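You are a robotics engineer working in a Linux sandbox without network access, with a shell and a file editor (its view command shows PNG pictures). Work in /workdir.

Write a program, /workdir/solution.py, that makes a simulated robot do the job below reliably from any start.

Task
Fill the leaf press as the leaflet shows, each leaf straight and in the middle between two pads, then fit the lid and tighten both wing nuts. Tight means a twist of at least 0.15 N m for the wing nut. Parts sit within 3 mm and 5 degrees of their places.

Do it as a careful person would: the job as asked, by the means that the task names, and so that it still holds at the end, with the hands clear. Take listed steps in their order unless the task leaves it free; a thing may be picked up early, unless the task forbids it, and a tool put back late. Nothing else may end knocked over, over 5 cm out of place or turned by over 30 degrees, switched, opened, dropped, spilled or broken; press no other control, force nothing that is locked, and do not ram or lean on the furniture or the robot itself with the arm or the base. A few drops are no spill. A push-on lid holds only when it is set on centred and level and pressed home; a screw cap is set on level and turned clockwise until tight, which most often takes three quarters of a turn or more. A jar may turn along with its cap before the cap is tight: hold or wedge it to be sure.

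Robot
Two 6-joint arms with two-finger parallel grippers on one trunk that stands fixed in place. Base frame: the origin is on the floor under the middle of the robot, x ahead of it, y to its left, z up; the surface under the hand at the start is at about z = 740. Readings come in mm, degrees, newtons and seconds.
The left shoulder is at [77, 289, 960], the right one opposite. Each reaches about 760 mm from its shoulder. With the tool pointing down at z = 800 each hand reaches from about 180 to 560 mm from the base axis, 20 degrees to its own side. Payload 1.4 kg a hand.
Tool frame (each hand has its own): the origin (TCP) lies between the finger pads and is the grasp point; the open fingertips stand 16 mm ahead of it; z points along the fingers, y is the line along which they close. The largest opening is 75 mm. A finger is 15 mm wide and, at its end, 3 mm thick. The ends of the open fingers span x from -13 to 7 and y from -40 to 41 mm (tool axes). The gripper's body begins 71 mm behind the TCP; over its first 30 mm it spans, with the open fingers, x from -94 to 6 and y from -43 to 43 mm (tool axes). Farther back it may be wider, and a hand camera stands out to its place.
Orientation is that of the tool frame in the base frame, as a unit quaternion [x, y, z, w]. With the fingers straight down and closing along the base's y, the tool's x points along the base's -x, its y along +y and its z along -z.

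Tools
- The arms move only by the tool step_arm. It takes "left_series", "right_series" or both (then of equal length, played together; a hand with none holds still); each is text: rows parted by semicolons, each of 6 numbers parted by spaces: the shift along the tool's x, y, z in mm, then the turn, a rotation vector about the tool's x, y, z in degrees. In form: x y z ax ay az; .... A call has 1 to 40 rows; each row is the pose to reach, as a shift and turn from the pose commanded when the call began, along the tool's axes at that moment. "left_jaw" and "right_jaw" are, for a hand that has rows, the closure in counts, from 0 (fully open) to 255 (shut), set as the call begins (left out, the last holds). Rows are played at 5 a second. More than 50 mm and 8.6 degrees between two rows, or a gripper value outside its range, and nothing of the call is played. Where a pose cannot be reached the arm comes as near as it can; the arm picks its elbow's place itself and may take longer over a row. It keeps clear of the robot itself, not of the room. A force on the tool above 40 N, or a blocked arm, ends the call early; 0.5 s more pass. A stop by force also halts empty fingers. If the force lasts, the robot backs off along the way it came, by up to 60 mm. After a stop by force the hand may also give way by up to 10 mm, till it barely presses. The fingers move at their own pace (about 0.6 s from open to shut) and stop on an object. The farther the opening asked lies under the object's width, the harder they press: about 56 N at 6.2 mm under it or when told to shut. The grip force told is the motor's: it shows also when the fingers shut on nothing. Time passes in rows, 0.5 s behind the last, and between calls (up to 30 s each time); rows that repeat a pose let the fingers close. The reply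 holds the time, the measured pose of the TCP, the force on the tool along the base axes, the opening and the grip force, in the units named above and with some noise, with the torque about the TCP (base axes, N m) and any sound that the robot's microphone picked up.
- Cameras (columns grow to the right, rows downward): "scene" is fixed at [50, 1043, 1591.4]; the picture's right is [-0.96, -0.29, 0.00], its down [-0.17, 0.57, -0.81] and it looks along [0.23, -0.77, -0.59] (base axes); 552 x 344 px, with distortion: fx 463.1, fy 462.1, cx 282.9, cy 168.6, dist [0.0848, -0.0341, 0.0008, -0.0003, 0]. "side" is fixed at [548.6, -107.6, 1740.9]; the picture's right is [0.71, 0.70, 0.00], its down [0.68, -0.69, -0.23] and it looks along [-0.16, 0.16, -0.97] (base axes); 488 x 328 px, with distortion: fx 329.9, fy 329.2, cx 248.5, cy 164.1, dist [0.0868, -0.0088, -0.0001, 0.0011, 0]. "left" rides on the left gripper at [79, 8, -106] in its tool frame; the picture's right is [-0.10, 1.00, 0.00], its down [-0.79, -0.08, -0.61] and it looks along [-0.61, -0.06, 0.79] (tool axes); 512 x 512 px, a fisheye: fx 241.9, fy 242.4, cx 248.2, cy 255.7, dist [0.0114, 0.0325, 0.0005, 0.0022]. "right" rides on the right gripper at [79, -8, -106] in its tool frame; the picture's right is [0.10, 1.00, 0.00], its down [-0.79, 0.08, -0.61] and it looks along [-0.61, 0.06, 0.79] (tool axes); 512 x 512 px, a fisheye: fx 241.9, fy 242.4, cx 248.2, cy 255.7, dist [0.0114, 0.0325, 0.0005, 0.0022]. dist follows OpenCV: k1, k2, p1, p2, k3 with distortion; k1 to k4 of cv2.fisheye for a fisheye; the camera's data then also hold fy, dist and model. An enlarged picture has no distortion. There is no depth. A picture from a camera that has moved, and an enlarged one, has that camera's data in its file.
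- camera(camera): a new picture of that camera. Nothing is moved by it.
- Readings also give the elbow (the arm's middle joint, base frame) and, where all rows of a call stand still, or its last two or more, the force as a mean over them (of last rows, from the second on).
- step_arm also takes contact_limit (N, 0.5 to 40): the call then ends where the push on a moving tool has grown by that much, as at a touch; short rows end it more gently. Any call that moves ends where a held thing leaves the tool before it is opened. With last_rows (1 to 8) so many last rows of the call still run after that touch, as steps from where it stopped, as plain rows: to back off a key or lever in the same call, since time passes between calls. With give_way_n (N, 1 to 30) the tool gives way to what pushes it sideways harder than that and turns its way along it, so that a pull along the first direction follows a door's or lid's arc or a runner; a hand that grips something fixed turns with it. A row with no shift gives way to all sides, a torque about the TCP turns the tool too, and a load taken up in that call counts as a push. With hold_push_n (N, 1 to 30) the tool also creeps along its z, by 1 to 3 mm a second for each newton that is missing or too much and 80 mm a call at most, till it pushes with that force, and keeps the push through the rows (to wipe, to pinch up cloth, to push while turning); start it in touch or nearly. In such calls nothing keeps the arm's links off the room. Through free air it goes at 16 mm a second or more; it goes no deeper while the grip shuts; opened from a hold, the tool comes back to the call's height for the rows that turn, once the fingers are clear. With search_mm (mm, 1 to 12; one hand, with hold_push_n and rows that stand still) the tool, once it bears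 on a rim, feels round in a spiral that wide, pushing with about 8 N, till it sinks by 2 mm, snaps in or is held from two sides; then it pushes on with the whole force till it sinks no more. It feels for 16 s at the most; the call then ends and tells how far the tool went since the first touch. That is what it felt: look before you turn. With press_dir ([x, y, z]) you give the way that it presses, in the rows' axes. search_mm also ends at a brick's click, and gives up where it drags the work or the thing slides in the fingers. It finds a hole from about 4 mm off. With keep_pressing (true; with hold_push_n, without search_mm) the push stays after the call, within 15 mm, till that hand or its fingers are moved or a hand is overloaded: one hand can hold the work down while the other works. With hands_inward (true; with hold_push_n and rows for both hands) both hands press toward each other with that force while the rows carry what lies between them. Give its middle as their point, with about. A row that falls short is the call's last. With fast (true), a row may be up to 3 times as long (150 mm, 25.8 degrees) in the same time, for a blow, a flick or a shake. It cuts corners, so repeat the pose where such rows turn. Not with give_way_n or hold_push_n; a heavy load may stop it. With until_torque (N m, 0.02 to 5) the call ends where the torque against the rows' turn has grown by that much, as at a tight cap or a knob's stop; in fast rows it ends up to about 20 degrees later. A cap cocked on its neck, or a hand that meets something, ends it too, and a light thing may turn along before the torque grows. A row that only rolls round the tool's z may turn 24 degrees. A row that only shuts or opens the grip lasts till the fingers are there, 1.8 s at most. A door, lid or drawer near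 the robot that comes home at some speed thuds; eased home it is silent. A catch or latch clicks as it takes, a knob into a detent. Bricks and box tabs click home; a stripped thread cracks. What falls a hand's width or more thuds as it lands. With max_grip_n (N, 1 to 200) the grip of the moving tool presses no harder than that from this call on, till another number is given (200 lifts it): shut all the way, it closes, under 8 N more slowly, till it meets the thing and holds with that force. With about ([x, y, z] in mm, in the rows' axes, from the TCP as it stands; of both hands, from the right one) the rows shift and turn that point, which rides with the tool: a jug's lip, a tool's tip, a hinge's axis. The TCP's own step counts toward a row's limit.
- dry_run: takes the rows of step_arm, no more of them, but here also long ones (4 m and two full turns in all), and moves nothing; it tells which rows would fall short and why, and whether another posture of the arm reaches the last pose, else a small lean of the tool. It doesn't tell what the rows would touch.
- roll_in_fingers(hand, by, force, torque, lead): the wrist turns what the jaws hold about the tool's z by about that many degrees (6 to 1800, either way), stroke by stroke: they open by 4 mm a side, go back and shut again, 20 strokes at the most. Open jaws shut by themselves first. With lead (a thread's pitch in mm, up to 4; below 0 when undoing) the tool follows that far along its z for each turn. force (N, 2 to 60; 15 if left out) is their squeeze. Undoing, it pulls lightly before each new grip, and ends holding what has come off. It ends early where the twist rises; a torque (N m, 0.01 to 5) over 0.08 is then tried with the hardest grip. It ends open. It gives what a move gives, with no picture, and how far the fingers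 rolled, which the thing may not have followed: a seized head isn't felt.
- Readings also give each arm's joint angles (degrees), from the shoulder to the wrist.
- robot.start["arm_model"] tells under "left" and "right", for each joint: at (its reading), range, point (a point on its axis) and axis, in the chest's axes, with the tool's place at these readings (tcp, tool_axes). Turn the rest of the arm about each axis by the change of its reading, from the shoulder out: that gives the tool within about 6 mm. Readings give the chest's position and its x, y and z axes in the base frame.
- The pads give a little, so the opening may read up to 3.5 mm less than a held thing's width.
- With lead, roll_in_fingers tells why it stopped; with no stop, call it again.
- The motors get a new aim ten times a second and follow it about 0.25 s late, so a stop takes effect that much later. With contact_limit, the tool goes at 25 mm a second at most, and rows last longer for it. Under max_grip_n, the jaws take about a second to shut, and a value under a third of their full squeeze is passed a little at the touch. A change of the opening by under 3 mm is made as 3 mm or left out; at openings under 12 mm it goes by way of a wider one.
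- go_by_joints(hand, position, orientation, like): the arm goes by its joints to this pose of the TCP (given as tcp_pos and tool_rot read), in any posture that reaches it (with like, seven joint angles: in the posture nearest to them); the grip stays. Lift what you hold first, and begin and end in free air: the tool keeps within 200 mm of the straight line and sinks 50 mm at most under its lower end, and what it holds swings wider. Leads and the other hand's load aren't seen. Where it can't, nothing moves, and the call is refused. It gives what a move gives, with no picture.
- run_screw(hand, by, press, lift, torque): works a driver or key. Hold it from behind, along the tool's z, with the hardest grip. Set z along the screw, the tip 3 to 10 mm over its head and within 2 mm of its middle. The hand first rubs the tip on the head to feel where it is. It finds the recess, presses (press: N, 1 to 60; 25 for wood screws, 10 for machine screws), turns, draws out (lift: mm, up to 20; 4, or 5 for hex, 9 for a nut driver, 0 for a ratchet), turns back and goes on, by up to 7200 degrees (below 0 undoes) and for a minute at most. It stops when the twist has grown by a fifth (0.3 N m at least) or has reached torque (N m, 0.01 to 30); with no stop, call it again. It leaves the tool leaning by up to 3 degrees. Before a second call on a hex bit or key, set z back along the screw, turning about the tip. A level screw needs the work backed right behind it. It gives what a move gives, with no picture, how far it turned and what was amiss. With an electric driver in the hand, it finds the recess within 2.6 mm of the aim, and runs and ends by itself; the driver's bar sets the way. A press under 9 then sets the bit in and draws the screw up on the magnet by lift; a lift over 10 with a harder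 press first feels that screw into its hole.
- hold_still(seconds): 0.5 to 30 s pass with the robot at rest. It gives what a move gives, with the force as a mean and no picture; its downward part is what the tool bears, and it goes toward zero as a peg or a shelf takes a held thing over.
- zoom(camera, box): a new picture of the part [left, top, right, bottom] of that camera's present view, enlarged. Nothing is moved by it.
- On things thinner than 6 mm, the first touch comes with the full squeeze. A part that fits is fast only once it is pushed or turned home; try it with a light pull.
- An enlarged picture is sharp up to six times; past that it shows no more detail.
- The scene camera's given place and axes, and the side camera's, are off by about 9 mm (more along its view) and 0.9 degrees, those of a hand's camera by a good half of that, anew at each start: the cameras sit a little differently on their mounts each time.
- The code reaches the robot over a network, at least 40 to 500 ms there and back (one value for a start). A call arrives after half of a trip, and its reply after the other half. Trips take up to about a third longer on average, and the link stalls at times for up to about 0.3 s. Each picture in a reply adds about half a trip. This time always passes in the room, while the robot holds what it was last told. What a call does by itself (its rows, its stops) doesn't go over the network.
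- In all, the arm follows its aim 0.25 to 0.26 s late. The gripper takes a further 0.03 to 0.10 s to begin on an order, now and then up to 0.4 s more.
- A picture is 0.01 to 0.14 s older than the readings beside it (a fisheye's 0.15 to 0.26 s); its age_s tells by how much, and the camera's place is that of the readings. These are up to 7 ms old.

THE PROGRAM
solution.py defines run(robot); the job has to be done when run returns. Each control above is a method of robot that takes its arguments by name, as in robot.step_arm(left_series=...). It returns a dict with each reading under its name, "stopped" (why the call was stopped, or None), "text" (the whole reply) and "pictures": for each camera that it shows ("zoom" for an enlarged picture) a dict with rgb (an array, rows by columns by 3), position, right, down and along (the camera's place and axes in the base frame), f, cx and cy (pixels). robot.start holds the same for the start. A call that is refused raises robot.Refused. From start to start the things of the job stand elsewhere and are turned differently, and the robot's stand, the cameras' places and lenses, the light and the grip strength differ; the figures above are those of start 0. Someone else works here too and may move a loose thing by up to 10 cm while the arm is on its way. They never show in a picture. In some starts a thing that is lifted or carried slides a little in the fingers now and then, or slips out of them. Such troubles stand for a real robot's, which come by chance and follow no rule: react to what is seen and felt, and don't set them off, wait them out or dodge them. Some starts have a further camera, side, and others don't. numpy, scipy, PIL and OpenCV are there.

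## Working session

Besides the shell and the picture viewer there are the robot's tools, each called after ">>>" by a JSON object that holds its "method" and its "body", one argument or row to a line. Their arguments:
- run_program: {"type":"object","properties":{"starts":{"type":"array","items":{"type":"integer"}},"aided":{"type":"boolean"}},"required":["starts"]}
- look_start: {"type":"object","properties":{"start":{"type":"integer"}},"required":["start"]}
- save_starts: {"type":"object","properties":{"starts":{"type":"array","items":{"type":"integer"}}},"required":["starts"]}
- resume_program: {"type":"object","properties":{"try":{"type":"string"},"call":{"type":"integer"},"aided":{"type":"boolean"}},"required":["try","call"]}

Start 0 reads:
t: 0.0
left_tcp_pos: [319.8, 98.9, 978.5]
left_tool_rot: [0.0, 1.0, 0.001, 0.002]
left_ft_force: [-0.4, 0.3, -0.6]
left_moment: [0.0, -0.02, -0.01]
left_gripper_width: 74.9
left_finger_force: 0.0
left_joint angles: [33.6, 20.4, 0.0, 80.7, 78.8, 90.2, 33.5]
left_elbow: [153.1, 238.0, 1207.1]
right_tcp_pos: [343.0, -194.2, 958.1]
right_tool_rot: [0.0, 1.0, 0.001, -0.002]
right_ft_force: [0.2, 0.1, 0.0]
right_moment: [-0.02, 0.0, 0.0]
right_gripper_width: 74.9
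right_finger_force: 0.0
right_joint angles: [17.9, 15.9, 0.0, 91.4, 72.9, 89.9, 17.9]
right_elbow: [148.0, -272.2, 1213.9]
chest position: [0.0, -0.0, 960.1]
chest axes: [[1.0, 0.0, 0.0], [0.0, 1.0, 0.0], [0.0, 0.0, 1.0]]
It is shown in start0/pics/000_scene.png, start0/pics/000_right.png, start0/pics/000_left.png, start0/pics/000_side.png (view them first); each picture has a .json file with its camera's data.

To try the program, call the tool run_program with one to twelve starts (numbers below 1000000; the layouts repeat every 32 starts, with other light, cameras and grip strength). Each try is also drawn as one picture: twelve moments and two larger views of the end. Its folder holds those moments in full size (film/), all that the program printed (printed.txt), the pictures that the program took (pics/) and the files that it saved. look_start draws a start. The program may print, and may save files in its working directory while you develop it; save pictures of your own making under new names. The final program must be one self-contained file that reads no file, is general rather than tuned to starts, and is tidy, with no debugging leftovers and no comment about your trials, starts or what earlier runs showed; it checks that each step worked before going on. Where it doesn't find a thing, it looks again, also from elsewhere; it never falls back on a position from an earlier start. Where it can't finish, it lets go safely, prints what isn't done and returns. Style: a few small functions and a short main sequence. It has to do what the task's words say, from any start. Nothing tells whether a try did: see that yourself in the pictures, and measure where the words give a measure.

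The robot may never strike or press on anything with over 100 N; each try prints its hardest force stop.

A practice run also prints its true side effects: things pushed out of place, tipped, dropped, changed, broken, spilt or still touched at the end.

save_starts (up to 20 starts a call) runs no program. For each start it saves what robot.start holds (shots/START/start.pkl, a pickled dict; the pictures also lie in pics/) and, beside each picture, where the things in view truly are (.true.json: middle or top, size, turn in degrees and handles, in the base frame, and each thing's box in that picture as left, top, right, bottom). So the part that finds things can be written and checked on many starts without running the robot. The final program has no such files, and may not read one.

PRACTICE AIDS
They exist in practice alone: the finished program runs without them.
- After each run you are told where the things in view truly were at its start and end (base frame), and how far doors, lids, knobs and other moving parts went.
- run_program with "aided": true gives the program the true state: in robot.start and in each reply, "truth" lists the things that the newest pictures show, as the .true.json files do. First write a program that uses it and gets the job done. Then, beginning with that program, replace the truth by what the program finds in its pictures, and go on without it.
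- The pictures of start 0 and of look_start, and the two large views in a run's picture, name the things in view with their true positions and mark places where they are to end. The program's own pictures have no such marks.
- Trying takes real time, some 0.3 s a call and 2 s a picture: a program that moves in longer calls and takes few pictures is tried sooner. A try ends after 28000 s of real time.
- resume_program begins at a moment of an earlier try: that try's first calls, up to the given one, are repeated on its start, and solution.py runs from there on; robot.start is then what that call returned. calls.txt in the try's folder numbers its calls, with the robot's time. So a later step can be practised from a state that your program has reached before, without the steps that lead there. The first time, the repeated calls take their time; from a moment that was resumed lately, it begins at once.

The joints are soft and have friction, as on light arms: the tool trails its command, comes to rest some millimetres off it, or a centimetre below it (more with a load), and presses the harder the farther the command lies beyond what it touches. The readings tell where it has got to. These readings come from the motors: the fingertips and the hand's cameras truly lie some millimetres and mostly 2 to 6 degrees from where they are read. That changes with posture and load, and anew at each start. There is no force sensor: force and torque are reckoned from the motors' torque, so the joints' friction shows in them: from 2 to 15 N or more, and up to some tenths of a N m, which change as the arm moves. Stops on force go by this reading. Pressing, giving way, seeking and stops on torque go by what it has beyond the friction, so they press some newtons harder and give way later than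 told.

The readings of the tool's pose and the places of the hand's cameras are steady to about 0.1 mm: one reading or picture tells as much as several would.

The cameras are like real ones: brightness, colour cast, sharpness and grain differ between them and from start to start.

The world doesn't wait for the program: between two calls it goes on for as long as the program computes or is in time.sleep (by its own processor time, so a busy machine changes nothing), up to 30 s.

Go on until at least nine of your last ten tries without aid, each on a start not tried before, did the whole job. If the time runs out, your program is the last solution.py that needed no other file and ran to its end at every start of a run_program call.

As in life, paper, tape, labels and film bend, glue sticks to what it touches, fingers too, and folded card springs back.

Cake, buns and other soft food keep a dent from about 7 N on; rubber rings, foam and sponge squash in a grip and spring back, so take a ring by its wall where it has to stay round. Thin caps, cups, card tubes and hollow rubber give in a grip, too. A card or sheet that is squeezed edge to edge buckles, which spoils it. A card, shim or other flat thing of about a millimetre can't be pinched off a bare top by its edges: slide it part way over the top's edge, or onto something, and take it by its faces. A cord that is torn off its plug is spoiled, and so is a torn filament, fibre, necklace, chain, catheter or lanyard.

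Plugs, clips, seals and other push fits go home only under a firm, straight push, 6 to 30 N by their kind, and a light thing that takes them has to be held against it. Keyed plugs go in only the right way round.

```bash
cd /workdir; ls -laR . | head -50; cat start0/pics/*.json; nproc; free -g; python3 -V
```

```text
.:
total 16
drwxr-xr-x  4 agent agent 4096 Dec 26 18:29 .
drwxr-xr-x 22 root  root  4096 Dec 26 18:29 ..
drwxr-xr-x  2 agent agent 4096 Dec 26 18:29 pics
drwxr-xr-x  3 agent agent 4096 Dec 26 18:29 start0

./pics:
total 8
drwxr-xr-x 2 agent agent 4096 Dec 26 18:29 .
drwxr-xr-x 4 agent agent 4096 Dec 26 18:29 ..

./start0:
total 12
drwxr-xr-x 3 agent agent 4096 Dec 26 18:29 .
drwxr-xr-x 4 agent agent 4096 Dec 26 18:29 ..
drwxr-xr-x 2 agent agent 4096 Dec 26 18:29 pics

./start0/pics:
total 1344
drwxr-xr-x 2 agent agent   4096 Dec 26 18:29 .
drwxr-xr-x 3 agent agent   4096 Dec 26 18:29 ..
-rw-r--r-- 1 agent agent    270 Jan  1  1970 000_left.json
-rw-r--r-- 1 agent agent 368991 Jan  1  1970 000_left.png
-rw-r--r-- 1 agent agent    270 Jan  1  1970 000_right.json
-rw-r--r-- 1 agent agent 401939 Jan  1  1970 000_right.png
-rw-r--r-- 1 agent agent    273 Jan  1  1970 000_scene.json
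-rw-r--r-- 1 agent agent 294067 Jan  1  1970 000_scene.png
-rw-r--r-- 1 agent agent    274 Jan  1  1970 000_side.json
-rw-r--r-- 1 agent agent 277783 Jan  1  1970 000_side.png
{"position": [240.6, 107.1, 1083.7], "right": [0.0975, 0.9953, 0.0021], "down": [0.7851, -0.0783, 0.6143], "along": [0.6116, -0.0582, -0.789], "f": 241.9, "cx": 248.2, "cy": 255.7, "fy": 242.4, "dist": [0.0114, 0.0325, 0.0005, 0.0022], "model": "fisheye", "age_s": 0.21}{"position": [262.5, -201.4, 1065.5], "right": [-0.0981, 0.9952, 0.0011], "down": [0.7894, 0.0772, 0.609], "along": [0.606, 0.0606, -0.7931], "f": 241.9, "cx": 248.2, "cy": 255.7, "fy": 242.4, "dist": [0.0114, 0.0325, 0.0005, 0.0022], "model": "fisheye", "age_s": 0.195}{"position": [50.0, 1043.0, 1591.4], "right": [-0.957, -0.2901, 0.0], "down": [-0.1714, 0.5655, -0.8067], "along": [0.234, -0.772, -0.5909], "f": 463.1, "cx": 282.9, "cy": 168.6, "fy": 462.1, "dist": [0.0848, -0.0341, 0.0008, -0.0003, 0], "model": "radial", "age_s": 0.087}{"position": [548.6, -107.6, 1740.9], "right": [0.712, 0.7021, 0.0], "down": [0.6833, -0.6929, -0.2302], "along": [-0.1616, 0.1639, -0.9731], "f": 329.9, "cx": 248.5, "cy": 164.1, "fy": 329.2, "dist": [0.0868, -0.0088, -0.0001, 0.0011, 0], "model": "radial", "age_s": 0.102}2
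               total        used        free      shared  buff/cache   available
Mem:               3           0           3           0           0           3
Swap:              0           0           0
Python 3.13.15
```

View /workdir/start0/pics/000_scene.png

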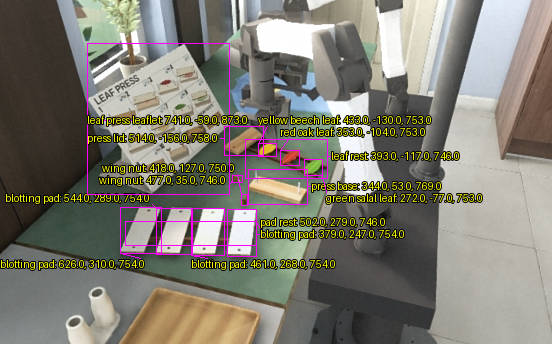

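View /workdir/start0/pics/000_right.png

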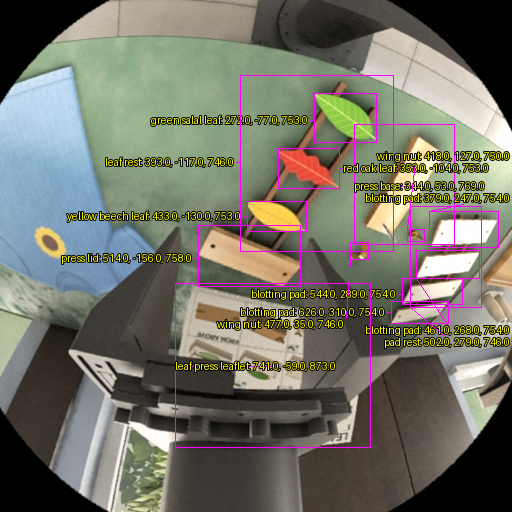

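View /workdir/start0/pics/000_left.png

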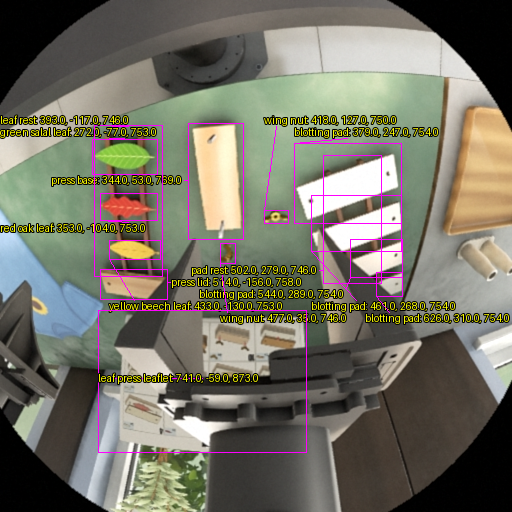

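View /workdir/start0/pics/000_side.png

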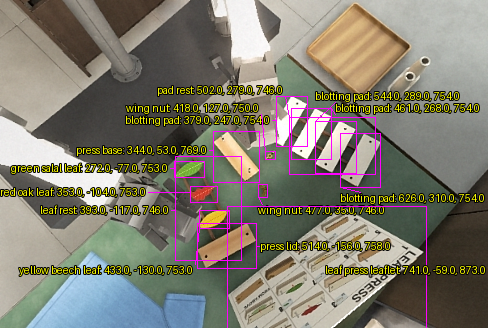

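>>> {"method": "save_starts", "body": {
  "starts": [0,1,2,3,4,5,6,7,8,9,10,11,12,13,14,15,16,17,18,19]
}}

```text
shots/0: start.pkl, pics/000_scene.true.json, pics/000_right.true.json, pics/000_left.true.json, pics/000_side.true.json
shots/1: start.pkl, pics/000_scene.true.json, pics/000_right.true.json, pics/000_left.true.json, pics/000_side.true.json
shots/2: start.pkl, pics/000_scene.true.json, pics/000_right.true.json, pics/000_left.true.json, pics/000_side.true.json
shots/3: start.pkl, pics/000_scene.true.json, pics/000_right.true.json, pics/000_left.true.json, pics/000_side.true.json
shots/4: start.pkl, pics/000_scene.true.json, pics/000_right.true.json, pics/000_left.true.json, pics/000_side.true.json
shots/5: start.pkl, pics/000_scene.true.json, pics/000_right.true.json, pics/000_left.true.json, pics/000_side.true.json
shots/6: start.pkl, pics/000_scene.true.json, pics/000_right.true.json, pics/000_left.true.json, pics/000_side.true.json
shots/7: start.pkl, pics/000_scene.true.json, pics/000_right.true.json, pics/000_left.true.json, pics/000_side.true.json
shots/8: start.pkl, pics/000_scene.true.json, pics/000_right.true.json, pics/000_left.true.json, pics/000_side.true.json
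shots/9: start.pkl, pics/000_scene.true.json, pics/000_right.true.json, pics/000_left.true.json, pics/000_side.true.json
shots/10: start.pkl, pics/000_scene.true.json, pics/000_right.true.json, pics/000_left.true.json, pics/000_side.true.json
shots/11: start.pkl, pics/000_scene.true.json, pics/000_right.true.json, pics/000_left.true.json, pics/000_side.true.json
shots/12: start.pkl, pics/000_scene.true.json, pics/000_right.true.json, pics/000_left.true.json, pics/000_side.true.json
shots/13: start.pkl, pics/000_scene.true.json, pics/000_right.true.json, pics/000_left.true.json, pics/000_side.true.json
shots/14: start.pkl, pics/000_scene.true.json, pics/000_right.true.json, pics/000_left.true.json, pics/000_side.true.json
shots/15: start.pkl, pics/000_scene.true.json, pics/000_right.true.json, pics/000_left.true.json, pics/000_side.true.json
shots/16: start.pkl, pics/000_scene.true.json, pics/000_right.true.json, pics/000_left.true.json, pics/000_side.true.json
shots/17: start.pkl, pics/000_scene.true.json, pics/000_right.true.json, pics/000_left.true.json, pics/000_side.true.json
shots/18: start.pkl, pics/000_scene.true.json, pics/000_right.true.json, pics/000_left.true.json, pics/000_side.true.json
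shots/19: start.pkl, pics/000_scene.true.json, pics/000_right.true.json, pics/000_left.true.json, pics/000_side.true.json
```

```bash
cd /workdir; ls -R shots | head -40; cat shots/0/pics/*scene*.true.json; pip list 2>/dev/null
```

```text
shots:
0
1
10
11
12
13
14
15
16
17
18
19
2
3
4
5
6
7
8
9

shots/0:
pics
start.pkl

shots/0/pics:
000_left.json
000_left.png
000_left.true.json
000_right.json
000_right.png
000_right.true.json
000_scene.json
000_scene.png
000_scene.true.json
000_side.json
000_side.png
000_side.true.json

{"time_s": 0.0, "things": [{"name": "press base", "centre": [344.0, 53.0, 769.0], "size": [160.0, 56.0, 58.0], "yaw": -7.0, "tilt": 0, "foot_top_z": [740.0, 798.0], "box": [248, 169, 307, 204]}, {"name": "blotting pad", "centre": [379.0, 247.0, 754.0], "size": [160.0, 56.0, 5.0], "yaw": -76.0, "tilt": 0, "foot_top_z": [752.0, 757.0], "box": [227, 209, 256, 256]}, {"name": "red oak leaf", "centre": [353.0, -104.0, 753.0], "size": [100.0, 39.0, 2.0], "yaw": -108.0, "tilt": 0, "foot_top_z": [752.0, 753.0], "box": [280, 150, 299, 165]}, {"name": "blotting pad", "centre": [461.0, 268.0, 754.0], "size": [160.0, 56.0, 5.0], "yaw": -76.0, "tilt": 0, "foot_top_z": [752.0, 757.0], "box": [191, 208, 224, 255]}, {"name": "yellow beech leaf", "centre": [433.0, -130.0, 753.0], "size": [100.0, 40.0, 2.0], "yaw": -108.0, "tilt": 0, "foot_top_z": [752.0, 753.0], "box": [258, 143, 276, 156]}, {"name": "blotting pad", "centre": [544.0, 289.0, 754.0], "size": [160.0, 56.0, 5.0], "yaw": -76.0, "tilt": 0, "foot_top_z": [752.0, 757.0], "box": [156, 208, 192, 254]}, {"name": "green salal leaf", "centre": [272.0, -77.0, 753.0], "size": [100.0, 40.0, 2.0], "yaw": -108.0, "tilt": 0, "foot_top_z": [752.0, 753.0], "box": [304, 159, 322, 175]}, {"name": "blotting pad", "centre": [626.0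, 310.0, 754.0], "size": [160.0, 56.0, 5.0], "yaw": -76.0, "tilt": 0, "foot_top_z": [752.0, 757.0], "box": [120, 207, 161, 253]}, {"name": "press lid", "centre": [514.0, -156.0, 758.0], "size": [160.0, 56.0, 12.0], "yaw": -108.0, "tilt": 0, "foot_top_z": [752.0, 764.0], "box": [224, 126, 263, 155]}, {"name": "wing nut", "centre": [418.0, 127.0, 750.0], "size": [39.0, 15.0, 20.0], "yaw": -93.0, "tilt": 0, "foot_top_z": [740.0, 760.0], "box": [241, 194, 247, 205]}, {"name": "wing nut", "centre": [477.0, 35.0, 746.0], "size": [39.0, 15.0, 20.0], "yaw": -25.0, "tilt": 116, "foot_top_z": [735.0, 757.0], "box": [232, 175, 242, 182]}, {"name": "leaf rest", "centre": [393.0, -117.0, 746.0], "size": [62.0, 320.0, 12.0], "yaw": -108.0, "tilt": 0, "foot_top_z": [740.0, 752.0], "box": [245, 139, 327, 178]}, {"name": "pad rest", "centre": [502.0, 279.0, 746.0], "size": [62.0, 320.0, 12.0], "yaw": -76.0, "tilt": 0, "foot_top_z": [740.0, 752.0], "box": [125, 221, 256, 245]}, {"name": "leaf press leaflet", "centre": [741.0, -59.0, 873.0], "size": [420.0, 193.0, 265.0], "yaw": -99.0, "tilt": 0, "foot_top_z": [740.0, 1005.0], "box": [87, 43, 229, 194]}]}
```

```bash
cd /workdir; python3 -c "
import numpy, scipy, cv2, PIL; print(numpy.__version__, scipy.__version__, cv2.__version__, PIL.__version__)
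import pickle, json
s=pickle.load(open('shots/0/start.pkl','rb'))
for k,v in s.items():
    if k=='pictures':
        for c,p in v.items(): print(c,{a:(b if a!='rgb' else b.shape) for a,b in p.items()})
    else: print(k,repr(v))
"; python3 -c "import matplotlib" ; python3 -c "import mujoco"; python3 -c "import torch"; python3 -c "import sklearn"
```

```text
2.3.5 1.16.1 4.12.0 12.3.0
stopped None
text 't: 0.0\nleft_tcp_pos: [319.8, 98.9, 978.5]\nleft_tool_rot: [0.0, 1.0, 0.001, 0.002]\nleft_ft_force: [-0.4, 0.3, -0.6]\nleft_moment: [0.0, -0.02, -0.01]\nleft_gripper_width: 74.9\nleft_finger_force: 0.0\nleft_joint angles: [33.6, 20.4, 0.0, 80.7, 78.8, 90.2, 33.5]\nleft_elbow: [153.1, 238.0, 1207.1]\nright_tcp_pos: [343.0, -194.2, 958.1]\nright_tool_rot: [0.0, 1.0, 0.001, -0.002]\nright_ft_force: [0.2, 0.1, 0.0]\nright_moment: [-0.02, 0.0, 0.0]\nright_gripper_width: 74.9\nright_finger_force: 0.0\nright_joint angles: [17.9, 15.9, 0.0, 91.4, 72.9, 89.9, 17.9]\nright_elbow: [148.0, -272.2, 1213.9]\nchest position: [0.0, -0.0, 960.1]\nchest axes: [[1.0, 0.0, 0.0], [0.0, 1.0, 0.0], [0.0, 0.0, 1.0]]'
t 0.0
left_tcp_pos [319.8, 98.9, 978.5]
left_tool_rot [0.0, 1.0, 0.001, 0.002]
left_ft_force [-0.4, 0.3, -0.6]
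left_moment [0.0, -0.02, -0.01]
left_gripper_width 74.9
left_finger_force 0.0
left_joint angles [33.6, 20.4, 0.0, 80.7, 78.8, 90.2, 33.5]
left_elbow [153.1, 238.0, 1207.1]
right_tcp_pos [343.0, -194.2, 958.1]
right_tool_rot [0.0, 1.0, 0.001, -0.002]
right_ft_force [0.2, 0.1, 0.0]
right_moment [-0.02, 0.0, 0.0]
right_gripper_width 74.9
right_finger_force 0.0
right_joint angles [17.9, 15.9, 0.0, 91.4, 72.9, 89.9, 17.9]
right_elbow [148.0, -272.2, 1213.9]
chest position [0.0, -0.0, 960.1]
chest axes [[1.0, 0.0, 0.0], [0.0, 1.0, 0.0], [0.0, 0.0, 1.0]]
scene {'position': array([  50. , 1043. , 1591.4]), 'right': array([-0.957 , -0.2901,  0.    ]), 'down': array([-0.1714,  0.5655, -0.8067]), 'along': array([ 0.234 , -0.772 , -0.5909]), 'f': 463.1, 'cx': 282.9, 'cy': 168.6, 'fy': 462.1, 'dist': array([ 0.0848, -0.0341,  0.0008, -0.0003,  0.    ]), 'model': 'radial', 'age_s': 0.087, 'rgb': (344, 552, 3)}
right {'position': array([ 262.5, -201.4, 1065.5]), 'right': array([-0.0981,  0.9952,  0.0011]), 'down': array([0.7894, 0.0772, 0.609 ]), 'along': array([ 0.606 ,  0.0606, -0.7931]), 'f': 241.9, 'cx': 248.2, 'cy': 255.7, 'fy': 242.4, 'dist': array([0.0114, 0.0325, 0.0005, 0.0022]), 'model': 'fisheye', 'age_s': 0.195, 'rgb': (512, 512, 3)}
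left {'position': array([ 240.6,  107.1, 1083.7]), 'right': array([0.0975, 0.9953, 0.0021]), 'down': array([ 0.7851, -0.0783,  0.6143]), 'along': array([ 0.6116, -0.0582, -0.789 ]), 'f': 241.9, 'cx': 248.2, 'cy': 255.7, 'fy': 242.4, 'dist': array([0.0114, 0.0325, 0.0005, 0.0022]), 'model': 'fisheye', 'age_s': 0.21, 'rgb': (512, 512, 3)}
side {'position': array([ 548.6, -107.6, 1740.9]), 'right': array([0.712 , 0.7021, 0.    ]), 'down': array([ 0.6833, -0.6929, -0.2302]), 'along': array([-0.1616,  0.1639, -0.9731]), 'f': 329.9, 'cx': 248.5, 'cy': 164.1, 'fy': 329.2, 'dist': array([ 0.0868, -0.0088, -0.0001,  0.0011,  0.    ]), 'model': 'radial', 'age_s': 0.102, 'rgb': (328, 488, 3)}
arm_model {'left': {'at': [33.58, 20.4, 0.0, 80.74, 78.77, 90.22, 33.54], 'range': [[-148.0, 173.0], [-88.0, 118.0], [0.0, 0.0], [2.0, 175.0], [-88.0, 88.0], [2.0, 178.0], [-118.0, 118.0]], 'point': [[60.0, 300.0, -40.9], [76.6, 288.9, 0.0], [76.6, 288.9, 0.0], [153.3, 238.0, 247.4], [363.2, 98.6, 259.0], [396.3, 76.8, 185.0], [363.5, 98.7, 149.7]], 'axis': [[0.0, 0.0, -1.0], [0.5531, 0.8331, 0.0], [0.0, 0.0, 0.0], [0.5531, 0.8331, 0.0], [0.5531, 0.8331, 0.0], [0.8331, -0.5531, 0.0015], [-0.0034, -0.0024, 1.0]], 'slides': [False, False, False, False, False, False, False], 'tcp': [319.9, 99.0, 18.5], 'tool_axes': [[-1.0, 0.0008, -0.0034], [0.0007, 1.0, 0.0024], [0.0034, 0.0024, -1.0]]}, 'right': {'at': [17.86, 15.93, 0.0, 91.36, 72.85, 89.87, 17.89], 'range': [[-148.0, 173.0], [-88.0, 118.0], [0.0, 0.0], [2.0, 175.0], [-88.0, 88.0], [2.0, 178.0], [-118.0, 118.0]], 'point': [[60.0, -300.0, -40.9], [79.0, -293.8, 0.0], [79.0, -293.8, 0.0], [148.0, -271.6, 253.9], [387.6, -194.4, 238.3], [425.1, -182.4, 164.2], [387.3, -194.4, 129.0]], 'axis': [[0.0, 0.0, 1.0], [-0.3067, 0.9518, 0.0], [0.0, 0.0, 0.0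], [-0.3067, 0.9518, 0.0], [-0.3067, 0.9518, 0.0], [-0.9518, -0.3067, 0.0026], [-0.0032, 0.0014, -1.0]], 'slides': [False, False, False, False, False, False, False], 'tcp': [342.9, -194.2, -1.9], 'tool_axes': [[-1.0, 0.0004, 0.0032], [0.0004, 1.0, 0.0014], [-0.0032, 0.0014, -1.0]]}}Traceback (most recent call last):
  File "<string>", line 1, in <module>
    import matplotlib
ModuleNotFoundError: No module named 'matplotlib'
Traceback (most recent call last):
  File "<string>", line 1, in <module>
    import torch
ModuleNotFoundError: No module named 'torch'
Traceback (most recent call last):
  File "<string>", line 1, in <module>
    import sklearn
ModuleNotFoundError: No module named 'sklearn'
```

>>> {"method": "save_starts", "body": {
  "starts": [20,21,22,23,24,25,26,27,28,29,30,31]
}}

```text
shots/20: start.pkl, pics/000_scene.true.json, pics/000_right.true.json, pics/000_left.true.json, pics/000_side.true.json
shots/21: start.pkl, pics/000_scene.true.json, pics/000_right.true.json, pics/000_left.true.json, pics/000_side.true.json
shots/22: start.pkl, pics/000_scene.true.json, pics/000_right.true.json, pics/000_left.true.json, pics/000_side.true.json
shots/23: start.pkl, pics/000_scene.true.json, pics/000_right.true.json, pics/000_left.true.json, pics/000_side.true.json
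shots/24: start.pkl, pics/000_scene.true.json, pics/000_right.true.json, pics/000_left.true.json, pics/000_side.true.json
shots/25: start.pkl, pics/000_scene.true.json, pics/000_right.true.json, pics/000_left.true.json, pics/000_side.true.json
shots/26: start.pkl, pics/000_scene.true.json, pics/000_right.true.json, pics/000_left.true.json, pics/000_side.true.json
shots/27: start.pkl, pics/000_scene.true.json, pics/000_right.true.json, pics/000_left.true.json, pics/000_side.true.json
shots/28: start.pkl, pics/000_scene.true.json, pics/000_right.true.json, pics/000_left.true.json, pics/000_side.true.json
shots/29: start.pkl, pics/000_scene.true.json, pics/000_right.true.json, pics/000_left.true.json, pics/000_side.true.json
shots/30: start.pkl, pics/000_scene.true.json, pics/000_right.true.json, pics/000_left.true.json, pics/000_side.true.json
shots/31: start.pkl, pics/000_scene.true.json, pics/000_right.true.json, pics/000_left.true.json, pics/000_side.true.json
```

```bash
cd /workdir; mkdir -p dev view; cat > dev/summ.py <<'E'
import pickle, json, glob, numpy as np
for i in range(32):
    s=pickle.load(open(f'shots/{i}/start.pkl','rb'))
    T={}
    for f in glob.glob(f'shots/{i}/pics/*.true.json'):
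        for t in json.load(open(f))['things']:
            T[(t['name'],tuple(t['centre']))]=t
    print('==',i,list(s['pictures']),s['left_tcp_pos'],s['right_tcp_pos'],s['chest position'], np.round(s['pictures']['scene']['position']))
    print('   '+'; '.join(f"{k[0].replace('blotting ','').replace('press ','')} {int(k[1][0])},{int(k[1][1])},{int(k[1][2])} y{int(t['yaw'])}"+(f" T{t['tilt']}" if t['tilt'] else '')+(f" {t['size']}" if i<0 else '') for k,t in sorted(T.items())))
E
python3 dev/summ.py
```

```text
== 0 ['scene', 'right', 'left', 'side'] [319.8, 98.9, 978.5] [343.0, -194.2, 958.1] [0.0, -0.0, 960.1] [  50. 1043. 1591.]
   pad 379,247,754 y-76; pad 461,268,754 y-76; pad 544,289,754 y-76; pad 626,310,754 y-76; green salal leaf 272,-77,753 y-108; leaf leaflet 741,-59,873 y-99; leaf rest 393,-117,746 y-108; pad rest 502,279,746 y-76; base 344,53,769 y-7; lid 514,-156,758 y-108; red oak leaf 353,-104,753 y-108; wing nut 418,127,750 y-93; wing nut 477,35,746 y-25 T116; yellow beech leaf 433,-130,753 y-108
== 1 ['scene', 'right', 'left', 'side'] [252.5, 479.0, 957.4] [303.7, -138.6, 958.7] [-0.0, 0.1, 960.1] [ 664.  667. 1551.]Traceback (most recent call last):
  File "/workdir/dev/summ.py", line 9, in <module>
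    print('   '+'; '.join(f"{k[0].replace('blotting ','').replace('press ','')} {int(k[1][0])},{int(k[1][1])},{int(k[1][2])} y{int(t['yaw'])}"+(f" T{t['tilt']}" if t['tilt'] else '')+(f" {t['size']}" if i<0 else '') for k,t in sorted(T.items())))
                ~~~~~~~~~^^^^^^^^^^^^^^^^^^^^^^^^^^^^^^^^^^^^^^^^^^^^^^^^^^^^^^^^^^^^^^^^^^^^^^^^^^^^^^^^^^^^^^^^^^^^^^^^^^^^^^^^^^^^^^^^^^^^^^^^^^^^^^^^^^^^^^^^^^^^^^^^^^^^^^^^^^^^^^^^^^^^^^^^^^^^^^^^^^^^^^^^^^^^^^^^^^^^^^^^^^^^^^^^^^^^^^^^^^^^
  File "/workdir/dev/summ.py", line 9, in <genexpr>
    print('   '+'; '.join(f"{k[0].replace('blotting ','').replace('press ','')} {int(k[1][0])},{int(k[1][1])},{int(k[1][2])} y{int(t['yaw'])}"+(f" T{t['tilt']}" if t['tilt'] else '')+(f" {t['size']}" if i<0 else '') for k,t in sorted(T.items())))
                                                                                                                                   ~^^^^^^^
KeyError: 'yaw'
```

```bash
cd /workdir; sed -i "s/int(t\['yaw'\])/t.get('yaw')/; s/t\['tilt'\]/t.get('tilt')/g" dev/summ.py; python3 dev/summ.py
```

```text
== 0 ['scene', 'right', 'left', 'side'] [319.8, 98.9, 978.5] [343.0, -194.2, 958.1] [0.0, -0.0, 960.1] [  50. 1043. 1591.]
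   pad 379,247,754 y-76.0; pad 461,268,754 y-76.0; pad 544,289,754 y-76.0; pad 626,310,754 y-76.0; green salal leaf 272,-77,753 y-108.0; leaf leaflet 741,-59,873 y-99.0; leaf rest 393,-117,746 y-108.0; pad rest 502,279,746 y-76.0; base 344,53,769 y-7.0; lid 514,-156,758 y-108.0; red oak leaf 353,-104,753 y-108.0; wing nut 418,127,750 y-93.0; wing nut 477,35,746 y-25.0 T116; yellow beech leaf 433,-130,753 y-108.0
== 1 ['scene', 'right', 'left', 'side'] [252.5, 479.0, 957.4] [303.7, -138.6, 958.7] [-0.0, 0.1, 960.1] [ 664.  667. 1551.]
   pad 283,421,754 y-94.0; pad 368,415,754 y-94.0; pad 453,409,754 y-94.0; pad 538,403,754 y-94.0; blue t-shirt 498,-469,742 yNone; green salal leaf 272,-73,753 y-91.0; leaf rest 399,-76,746 y-91.0; oak tray 375,690,751 y-90.0; pad rest 410,412,746 y-94.0; base 381,120,769 y149.0; lid 526,-78,758 y-91.0; red oak leaf 357,-75,753 y-91.0; twin vase 557,700,789 y-90.0; wing nut 452,228,746 y162.0 T116; wing nut 567,253,750 y-86.0; yellow beech leaf 442,-77,753 y-91.0
== 2 ['scene', 'right', 'left', 'side'] [300.9, 393.1, 956.5] [340.0, -280.0, 958.8] [0.0, -0.1, 959.7] [ 726.  963. 1663.]
   pad 365,236,754 y-85.0; pad 449,244,754 y-85.0; pad 534,252,754 y-85.0; pad 619,260,754 y-85.0; blue t-shirt 498,-619,742 yNone; green salal leaf 298,-196,753 y-103.0; leaf rest 423,-225,746 y-103.0; oak tray 375,540,751 y-90.0; pad rest 492,248,746 y-85.0; base 387,-18,769 y107.0; lid 547,-253,758 y-103.0; red oak leaf 381,-215,753 y-103.0; twin vase 557,550,789 y-90.0; wing nut 556,-32,750 y-70.0; wing nut 566,43,746 y126.0 T116; yellow beech leaf 464,-234,753 y-103.0
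== 3 ['scene', 'right', 'left', 'side'] [238.5, 493.4, 982.1] [281.7, -430.8, 957.1] [-0.0, 0.0, 960.1] [ 629.  679. 1550.]
   pad 352,374,754 y-96.0; pad 437,366,754 y-96.0; pad 522,358,754 y-96.0; pad 606,349,754 y-96.0; blue t-shirt 548,-469,742 yNone; green salal leaf 336,33,753 y-102.0; oak tray 425,690,751 y-90.0; pad rest 479,362,746 y-96.0; base 447,158,769 y-157.0; lid 561,-43,758 y123.0 T6; red oak leaf 420,16,753 y-102.0; wing nut 564,158,750 y-58.0; wing nut 610,221,750 y-121.0; yellow beech leaf 503,-1,753 y-102.0 T2
== 4 ['scene', 'right', 'left', 'side'] [295.8, 403.5, 954.5] [331.9, -213.2, 993.2] [-0.2, 0.3, 959.9] [ 629.  744. 1438.]
   pad 376,194,754 y-86.0; pad 461,199,754 y-86.0; pad 545,205,754 y-86.0; pad 630,210,754 y-86.0; green salal leaf 375,-207,753 y-90.0; leaf rest 503,-207,746 y-90.0; oak tray 425,540,751 y-90.0; pad rest 503,202,746 y-86.0; base 470,-49,769 y-144.0; lid 630,-208,758 y-90.0; red oak leaf 460,-207,753 y-90.0; twin vase 607,550,789 y-90.0; wing nut 504,72,750 y-89.0; wing nut 628,-50,750 y-59.0; yellow beech leaf 545,-208,753 y-90.0
== 5 ['scene', 'right', 'left', 'side'] [356.6, 168.8, 958.6] [251.0, -105.3, 1016.6] [-0.2, 0.0, 959.9] [ -72. 1118. 1534.]
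   pad 337,418,754 y-94.0; pad 422,412,754 y-94.0; pad 507,406,754 y-94.0; pad 591,400,754 y-94.0; green salal leaf 368,-82,753 y-78.0; leaf leaflet 779,253,873 y-97.0; leaf rest 493,-56,746 y-78.0; pad rest 464,409,746 y-94.0; base 437,189,769 y-1.0; lid 607,-68,757 y107.0 T8; red oak leaf 451,-65,753 y-78.0; wing nut 506,90,750 y-100.0; wing nut 618,239,746 y159.0 T116; yellow beech leaf 534,-47,753 y-78.0
== 6 ['scene', 'right', 'left', 'side'] [338.0, 206.0, 958.3] [257.6, -87.6, 999.5] [-0.2, 0.1, 959.9] [ 776.  685. 1465.]
   pad 330,339,754 y-87.0; pad 414,344,754 y-87.0; pad 499,349,754 y-87.0; pad 584,354,754 y-87.0; green salal leaf 334,-69,753 y-92.0; leaf rest 461,-73,746 y-92.0; pad rest 457,347,746 y-87.0; base 400,161,769 y-55.0; lid 599,-36,757 y80.0 T7; red oak leaf 419,-72,753 y-92.0; wing nut 536,138,746 y84.0 T116; wing nut 597,88,750 y-82.0; yellow beech leaf 504,-75,753 y-92.0
== 7 ['scene', 'right', 'left', 'side'] [260.0, 462.2, 999.7] [297.7, -149.4, 1020.2] [-0.1, -0.0, 960.0] [ 568.  820. 1436.]
   pad 356,342,754 y-86.0; pad 440,348,754 y-86.0; pad 525,354,754 y-86.0; pad 610,360,754 y-86.0; green salal leaf 360,-113,753 y-91.0; leaf rest 487,-115,746 y-91.0; oak tray 425,640,751 y-90.0; pad rest 483,351,746 y-86.0; base 363,153,769 y63.0; lid 615,-118,758 y-91.0; red oak leaf 445,-115,753 y-91.0; wing nut 489,179,746 y-72.0 T116; wing nut 596,179,750 y-103.0; yellow beech leaf 530,-116,753 y-91.0
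== 8 ['scene', 'right', 'left', 'side'] [277.5, 438.0, 955.6] [335.5, -207.2, 958.3] [0.2, 0.1, 960.2] [ 530.  706. 1519.]
   pad 409,308,754 y-91.0; pad 494,306,754 y-91.0; pad 579,305,754 y-91.0; pad 664,304,754 y-91.0; green salal leaf 382,-198,753 y-79.0; leaf rest 507,-172,746 y-79.0; oak tray 475,590,751 y-90.0; pad rest 536,306,746 y-91.0; base 447,99,769 y-32.0; lid 662,-93,754 y119.0 T18; red oak leaf 465,-181,753 y-79.0; wing nut 578,48,746 y-67.0 T116; wing nut 660,39,750 y-124.0; yellow beech leaf 548,-164,753 y-79.0
== 9 ['scene', 'right', 'left', 'side'] [328.1, 260.5, 956.7] [324.4, -79.1, 958.3] [-0.0, 0.1, 959.8] [  63.  896. 1330.]
   pad 219,402,754 y-86.0; pad 304,407,754 y-86.0; pad 389,413,754 y-86.0; pad 474,418,754 y-86.0; green salal leaf 220,-36,753 y-89.0; leaf leaflet 693,196,873 y-94.0; leaf rest 348,-33,746 y-89.0; pad rest 347,410,746 y-86.0; base 373,223,769 y144.0; lid 468,16,756 y-102.0 T7; red oak leaf 305,-34,753 y-89.0; wing nut 521,236,750 y-108.0; wing nut 523,139,750 y-71.0; yellow beech leaf 390,-32,753 y-89.0
== 10 ['scene', 'right', 'left', 'side'] [279.5, 434.3, 981.3] [332.3, -212.4, 958.6] [0.0, -0.0, 960.0] [ 731.  589. 1539.]
   pad 298,308,754 y-92.0; pad 383,305,754 y-92.0; pad 468,303,754 y-92.0; pad 553,301,754 y-92.0; blue t-shirt 498,-569,742 yNone; green salal leaf 283,-134,753 y-82.0; leaf rest 409,-117,746 y-82.0; oak tray 375,590,751 y-90.0; pad rest 425,304,746 y-92.0; base 306,40,769 y106.0; lid 555,-132,758 y-77.0 T8; red oak leaf 367,-123,753 y-82.0; twin vase 557,600,789 y-90.0; wing nut 462,102,750 y-86.0; wing nut 563,61,746 y-174.0 T116; yellow beech leaf 452,-112,753 y-82.0
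== 11 ['scene', 'right', 'left', 'side'] [259.9, 469.1, 1001.3] [262.6, -77.5, 999.6] [-0.2, 0.1, 960.1] [ 544.  800. 1450.]
   pad 275,368,754 y-94.0; pad 360,361,754 y-94.0; pad 445,355,754 y-94.0; pad 530,349,754 y-94.0; green salal leaf 275,-110,753 y-84.0; leaf rest 401,-97,746 y-84.0; oak tray 375,640,751 y-90.0; pad rest 403,358,746 y-94.0; base 368,188,769 y175.0; lid 528,-84,758 y-84.0; red oak leaf 359,-102,753 y-84.0; twin vase 557,650,789 y-90.0; wing nut 501,78,746 y77.0 T116; wing nut 532,200,746 y-105.0 T116; yellow beech leaf 444,-93,753 y-84.0
== 12 ['scene', 'right', 'left', 'side'] [274.3, 442.2, 956.6] [354.7, -171.5, 958.4] [0.0, 0.0, 960.0] [ 747.  724. 1433.]
   pad 305,320,754 y-88.0; pad 390,322,754 y-88.0; pad 475,325,754 y-88.0; pad 560,327,754 y-88.0; blue t-shirt 498,-519,742 yNone; green salal leaf 304,-94,753 y-101.0; leaf rest 429,-118,746 y-101.0; oak tray 375,640,751 y-90.0; pad rest 432,324,746 y-88.0; base 378,108,769 y-46.0; lid 542,-118,759 y-26.0 T1; red oak leaf 388,-110,753 y-101.0; twin vase 557,650,789 y-90.0; wing nut 497,94,750 y-111.0; wing nut 526,-22,746 y158.0 T116; yellow beech leaf 471,-126,753 y-101.0 T1
== 13 ['scene', 'right', 'left', 'side'] [233.4, 491.6, 1026.2] [316.7, -105.5, 958.4] [-0.1, -0.2, 960.1] [ 566.  791. 1458.]
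   pad 395,377,754 y-85.0; pad 480,384,754 y-85.0; pad 565,390,754 y-85.0; pad 649,397,754 y-85.0; green salal leaf 325,-19,753 y-90.0; leaf rest 452,-18,746 y-90.0; oak tray 425,690,751 y-90.0; pad rest 522,387,746 y-85.0; base 389,152,769 y-31.0; lid 561,20,757 y-3.0 T21; red oak leaf 410,-18,753 y-90.0; wing nut 488,260,750 y-59.0; wing nut 606,249,750 y-94.0; yellow beech leaf 495,-15,764 y-89.0 T21
== 14 ['scene', 'right', 'left', 'side'] [324.1, 77.0, 959.3] [352.5, -176.9, 958.0] [0.1, 0.1, 960.1] [-154.  920. 1622.]
   pad 341,306,754 y-94.0; pad 426,300,754 y-94.0; pad 511,294,754 y-94.0; pad 596,288,754 y-94.0; green salal leaf 330,-85,753 y-117.0; leaf leaflet 764,-42,873 y-89.0; leaf rest 443,-143,746 y-117.0; pad rest 469,297,746 y-94.0; base 414,61,769 y145.0; lid 556,-202,758 y-117.0; red oak leaf 405,-124,753 y-117.0; wing nut 616,102,750 y-71.0; wing nut 625,17,750 y-105.0; yellow beech leaf 480,-163,753 y-117.0
== 15 ['scene', 'right', 'left', 'side'] [325.3, 219.0, 995.6] [260.3, -85.1, 1014.2] [-0.0, 0.2, 960.0] [  65.  813. 1348.]
   pad 292,334,754 y-89.0; pad 377,336,754 y-89.0; pad 462,338,754 y-89.0; pad 547,339,754 y-89.0; green salal leaf 270,-56,753 y-78.0; leaf leaflet 724,183,873 y-89.0; leaf rest 395,-29,746 y-78.0; pad rest 420,337,746 y-89.0; base 390,187,769 y-4.0; lid 512,-34,758 y-101.0; red oak leaf 353,-38,753 y-78.0; wing nut 497,130,750 y-84.0; wing nut 542,162,750 y-81.0; yellow beech leaf 437,-20,753 y-78.0
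== 16 ['scene', 'right', 'left', 'side'] [283.6, 431.5, 1003.8] [286.3, -171.1, 1025.5] [0.1, -0.1, 959.9] [ 646. -622. 1910.]
   pad 358,266,754 y-92.0; pad 443,263,754 y-92.0; pad 528,260,754 y-92.0; pad 613,257,754 y-92.0; green salal leaf 312,-157,753 y-89.0; leaf rest 440,-154,746 y-89.0; oak tray 425,540,751 y-90.0; pad rest 485,261,746 y-92.0; base 486,24,769 y86.0; lid 592,-177,758 y-86.0; red oak leaf 397,-155,753 y-89.0; twin vase 607,550,789 y-90.0; wing nut 563,122,746 y-86.0 T116; wing nut 605,100,750 y-85.0; yellow beech leaf 482,-153,753 y-89.0
== 17 ['scene', 'right', 'left', 'side'] [301.3, 145.5, 980.6] [352.5, -178.1, 958.2] [-0.0, 0.1, 959.9] [ 865. -238. 1593.]
   pad 412,336,754 y-83.0; pad 496,346,754 y-83.0; pad 581,356,754 y-83.0; pad 665,365,754 y-83.0; green salal leaf 380,-136,753 y-77.0; leaf rest 505,-107,746 y-77.0; pad rest 538,351,746 y-83.0; base 491,176,769 y9.0; lid 621,-45,758 y127.0 T8; red oak leaf 463,-117,753 y-77.0; wing nut 528,99,750 y-82.0; wing nut 647,143,746 y-22.0 T116; yellow beech leaf 546,-97,753 y-77.0
== 18 ['scene', 'right', 'left', 'side'] [314.3, 114.2, 958.5] [302.3, -141.1, 1011.9] [-0.2, 0.1, 960.1] [ -28. 1024. 1591.]
   pad 300,212,754 y-72.0; pad 381,239,754 y-72.0; pad 462,266,754 y-72.0; pad 542,293,754 y-72.0; green salal leaf 277,-92,753 y-97.0; leaf leaflet 713,-19,873 y-88.0; leaf rest 403,-107,746 y-97.0; pad rest 421,252,746 y-72.0; base 402,14,769 y-179.0; lid 530,-123,758 y-97.0; red oak leaf 361,-102,753 y-97.0; wing nut 519,111,750 y-87.0; wing nut 578,116,750 y-95.0; yellow beech leaf 445,-113,753 y-97.0
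== 19 ['scene', 'right', 'left', 'side'] [341.9, 199.7, 958.6] [356.5, -169.7, 958.4] [0.2, 0.2, 959.8] [ 841. -102. 1533.]
   pad 228,391,754 y-86.0; pad 313,397,754 y-86.0; pad 397,404,754 y-86.0; pad 482,410,754 y-86.0; blue t-shirt 448,-469,742 yNone; green salal leaf 223,-43,753 y-92.0; leaf leaflet 687,198,873 y-79.0; leaf rest 351,-48,746 y-92.0; pad rest 355,400,746 y-86.0; base 342,132,769 y97.0; lid 463,-88,757 y77.0 T8; red oak leaf 308,-47,753 y-92.0; wing nut 450,87,750 y-94.0; wing nut 478,209,750 y-83.0; yellow beech leaf 393,-50,753 y-92.0
== 20 ['scene', 'right', 'left', 'side'] [305.2, 132.4, 999.3] [313.9, -111.6, 958.4] [-0.1, -0.0, 960.1] [ 113.  781. 1455.]
   pad 273,357,754 y-83.0; pad 358,367,754 y-83.0; pad 442,376,754 y-83.0; pad 527,386,754 y-83.0; green salal leaf 286,-56,753 y-93.0; leaf rest 413,-64,746 y-93.0; pad rest 400,371,746 y-83.0; base 344,140,769 y-168.0; lid 541,-72,758 y-93.0; red oak leaf 371,-61,753 y-93.0; wing nut 545,156,746 y-4.0 T116; wing nut 553,245,746 y-114.0 T116; yellow beech leaf 456,-66,753 y-93.0
== 21 ['scene', 'right', 'left', 'side'] [312.0, 121.1, 958.2] [308.9, -124.0, 978.7] [0.0, 0.1, 960.0] [ 726.  488. 1571.]
   pad 222,331,754 y-82.0; pad 307,343,754 y-82.0; pad 391,355,754 y-82.0; pad 475,367,754 y-82.0; green salal leaf 228,-131,753 y-83.0; leaf leaflet 684,172,873 y-88.0; leaf rest 355,-115,746 y-83.0; pad rest 349,349,746 y-82.0; base 310,99,769 y20.0; lid 481,-99,758 y-83.0; red oak leaf 313,-120,753 y-83.0; wing nut 477,129,746 y101.0 T116; wing nut 485,223,746 y21.0 T116; yellow beech leaf 397,-110,753 y-83.0
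== 22 ['scene', 'right', 'left', 'side'] [310.8, 120.5, 958.4] [302.9, -141.0, 959.0] [0.0, -0.0, 960.1] [  86. 1068. 1623.]
   pad 343,341,754 y-86.0; pad 428,346,754 y-86.0; pad 513,351,754 y-86.0; pad 598,357,754 y-86.0; green salal leaf 330,-89,753 y-94.0; leaf rest 457,-97,746 y-94.0; pad rest 471,349,746 y-86.0; base 475,155,769 y22.0; lid 584,-105,758 y-94.0; red oak leaf 415,-95,753 y-94.0; wing nut 494,14,750 y-66.0; wing nut 649,105,750 y-97.0; yellow beech leaf 500,-100,753 y-94.0
== 23 ['scene', 'right', 'left', 'side'] [317.8, 99.2, 981.5] [287.7, -168.4, 1016.0] [-0.1, 0.0, 960.1] [ 295.  786. 1399.]
   pad 309,303,754 y-90.0; pad 394,304,754 y-90.0; pad 479,304,754 y-90.0; pad 564,304,754 y-90.0; green salal leaf 294,-97,753 y-96.0; leaf leaflet 740,45,873 y-97.0; leaf rest 421,-111,746 y-96.0; pad rest 437,304,746 y-90.0; base 389,118,769 y5.0; lid 548,-125,758 y-96.0; red oak leaf 379,-107,753 y-96.0; wing nut 501,183,750 y-69.0; wing nut 535,111,750 y-100.0; yellow beech leaf 463,-116,753 y-96.0
== 24 ['scene', 'right', 'left', 'side'] [243.7, 490.4, 997.3] [266.1, -63.2, 958.5] [0.1, 0.1, 960.0] [  97. -927. 2023.]
   pad 357,470,754 y-90.0; pad 442,470,754 y-90.0; pad 527,470,754 y-90.0; pad 612,471,754 y-90.0; green salal leaf 328,-38,753 y-82.0; leaf rest 454,-20,746 y-82.0; oak tray 425,740,751 y-90.0; pad rest 484,470,746 y-90.0; base 452,165,769 y-163.0; lid 581,-2,758 y-82.0; red oak leaf 412,-26,753 y-82.0; wing nut 495,281,746 y-60.0 T116; wing nut 591,142,750 y-53.0; yellow beech leaf 497,-14,753 y-82.0
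== 25 ['scene', 'right', 'left', 'side'] [284.9, 428.7, 989.8] [351.6, -179.5, 958.4] [-0.1, 0.0, 960.0] [  -27. -1189.  1806.]
   pad 413,300,754 y-87.0; pad 498,304,754 y-87.0; pad 583,307,754 y-87.0; pad 668,311,754 y-87.0; green salal leaf 381,-212,753 y-71.0; leaf rest 501,-170,746 y-71.0; oak tray 475,590,751 y-90.0; pad rest 540,306,746 y-87.0; base 393,52,769 y-67.0; lid 621,-128,758 y-71.0; red oak leaf 461,-184,753 y-71.0; wing nut 552,52,746 y-33.0 T116; wing nut 671,206,746 y177.0 T116; yellow beech leaf 541,-156,753 y-71.0
== 26 ['scene', 'right', 'left', 'side'] [295.7, 158.6, 1016.6] [303.3, -139.8, 980.7] [-0.1, 0.1, 959.9] [ 197.  753. 1495.]
   pad 320,340,754 y-89.0; pad 405,341,754 y-89.0; pad 490,343,754 y-89.0; pad 575,344,754 y-89.0; green salal leaf 380,-92,753 y-101.0; leaf rest 506,-116,746 y-101.0; pad rest 448,342,746 y-89.0; base 395,164,769 y-141.0; lid 635,-169,758 y-114.0; red oak leaf 464,-108,753 y-101.0; wing nut 524,154,746 y-131.0 T116; wing nut 612,93,746 y179.0 T116; yellow beech leaf 547,-124,753 y-101.0
== 27 ['scene', 'right', 'left', 'side'] [299.5, 148.1, 1019.7] [264.7, -63.3, 958.1] [-0.2, 0.0, 960.1] [  81.  751. 1511.]
   pad 328,393,754 y-87.0; pad 413,398,754 y-87.0; pad 498,403,754 y-87.0; pad 583,409,754 y-87.0; green salal leaf 266,-47,753 y-95.0; leaf rest 393,-58,746 y-95.0; pad rest 455,401,746 y-87.0; base 352,237,769 y157.0; lid 505,-43,759 y164.0 T1; red oak leaf 351,-54,753 y-95.0; wing nut 454,113,746 y-112.0 T116; wing nut 516,192,746 y136.0 T116; yellow beech leaf 436,-62,753 y-95.0 T1
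== 28 ['scene', 'right', 'left', 'side'] [302.2, 140.1, 1009.4] [265.8, -459.3, 962.4] [0.1, -0.0, 960.0] [ -86. 1026. 1629.]
   pad 318,398,754 y-88.0; pad 403,401,754 y-88.0; pad 488,404,754 y-88.0; pad 573,406,754 y-88.0; blue t-shirt 548,-469,742 yNone; green salal leaf 334,-69,753 y-90.0; leaf rest 462,-68,746 y-90.0; pad rest 445,402,746 y-88.0; base 357,120,769 y61.0; lid 589,-67,758 y-90.0; red oak leaf 419,-69,753 y-90.0; wing nut 486,237,746 y-174.0 T116; wing nut 603,83,746 y-169.0 T116; yellow beech leaf 504,-68,753 y-90.0
== 29 ['scene', 'right', 'left', 'side'] [283.7, 432.4, 957.6] [294.6, -155.9, 1022.2] [-0.1, -0.0, 960.1] [ 371.  750. 1495.]
   pad 384,314,754 y-93.0; pad 469,310,754 y-93.0; pad 554,306,754 y-93.0; pad 639,302,754 y-93.0; green salal leaf 376,-196,753 y-82.0; leaf rest 502,-177,746 y-82.0; oak tray 475,590,751 y-90.0; pad rest 512,308,746 y-93.0; base 404,21,769 y-107.0; lid 675,-109,752 y-47.0 T13; red oak leaf 460,-183,753 y-82.0; twin vase 657,600,789 y-90.0; wing nut 588,110,750 y-104.0; wing nut 695,176,746 y-15.0 T116; yellow beech leaf 544,-171,753 y-82.0
== 30 ['scene', 'right', 'left', 'side'] [289.1, 419.8, 956.1] [285.0, -174.4, 991.2] [-0.0, 0.1, 960.1] [ 399. -674. 1371.]
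   pad 337,254,754 y-90.0; pad 422,253,754 y-90.0; pad 507,253,754 y-90.0; pad 592,252,754 y-90.0; green salal leaf 322,-194,753 y-79.0; leaf rest 447,-170,746 y-79.0; oak tray 425,540,751 y-90.0; pad rest 465,253,746 y-90.0; base 388,34,769 y-109.0; lid 572,-146,758 y-79.0; red oak leaf 406,-178,753 y-79.0; twin vase 607,550,789 y-90.0; wing nut 538,-8,746 y44.0 T116; wing nut 603,103,746 y156.0 T116; yellow beech leaf 489,-162,753 y-79.0
== 31 ['scene', 'right', 'left', 'side'] [289.7, 165.2, 979.3] [266.5, -61.5, 958.7] [-0.0, 0.1, 959.8] [ 127.  824. 1396.]
   pad 280,348,754 y-85.0; pad 365,355,754 y-85.0; pad 449,363,754 y-85.0; pad 534,370,754 y-85.0; green salal leaf 303,-64,753 y-80.0; leaf rest 428,-42,746 y-80.0; pad rest 407,359,746 y-85.0; base 381,172,769 y131.0; lid 577,-13,758 y-93.0; red oak leaf 386,-49,753 y-80.0; wing nut 505,118,750 y-78.0; wing nut 588,141,750 y-103.0; yellow beech leaf 470,-35,753 y-80.0
```

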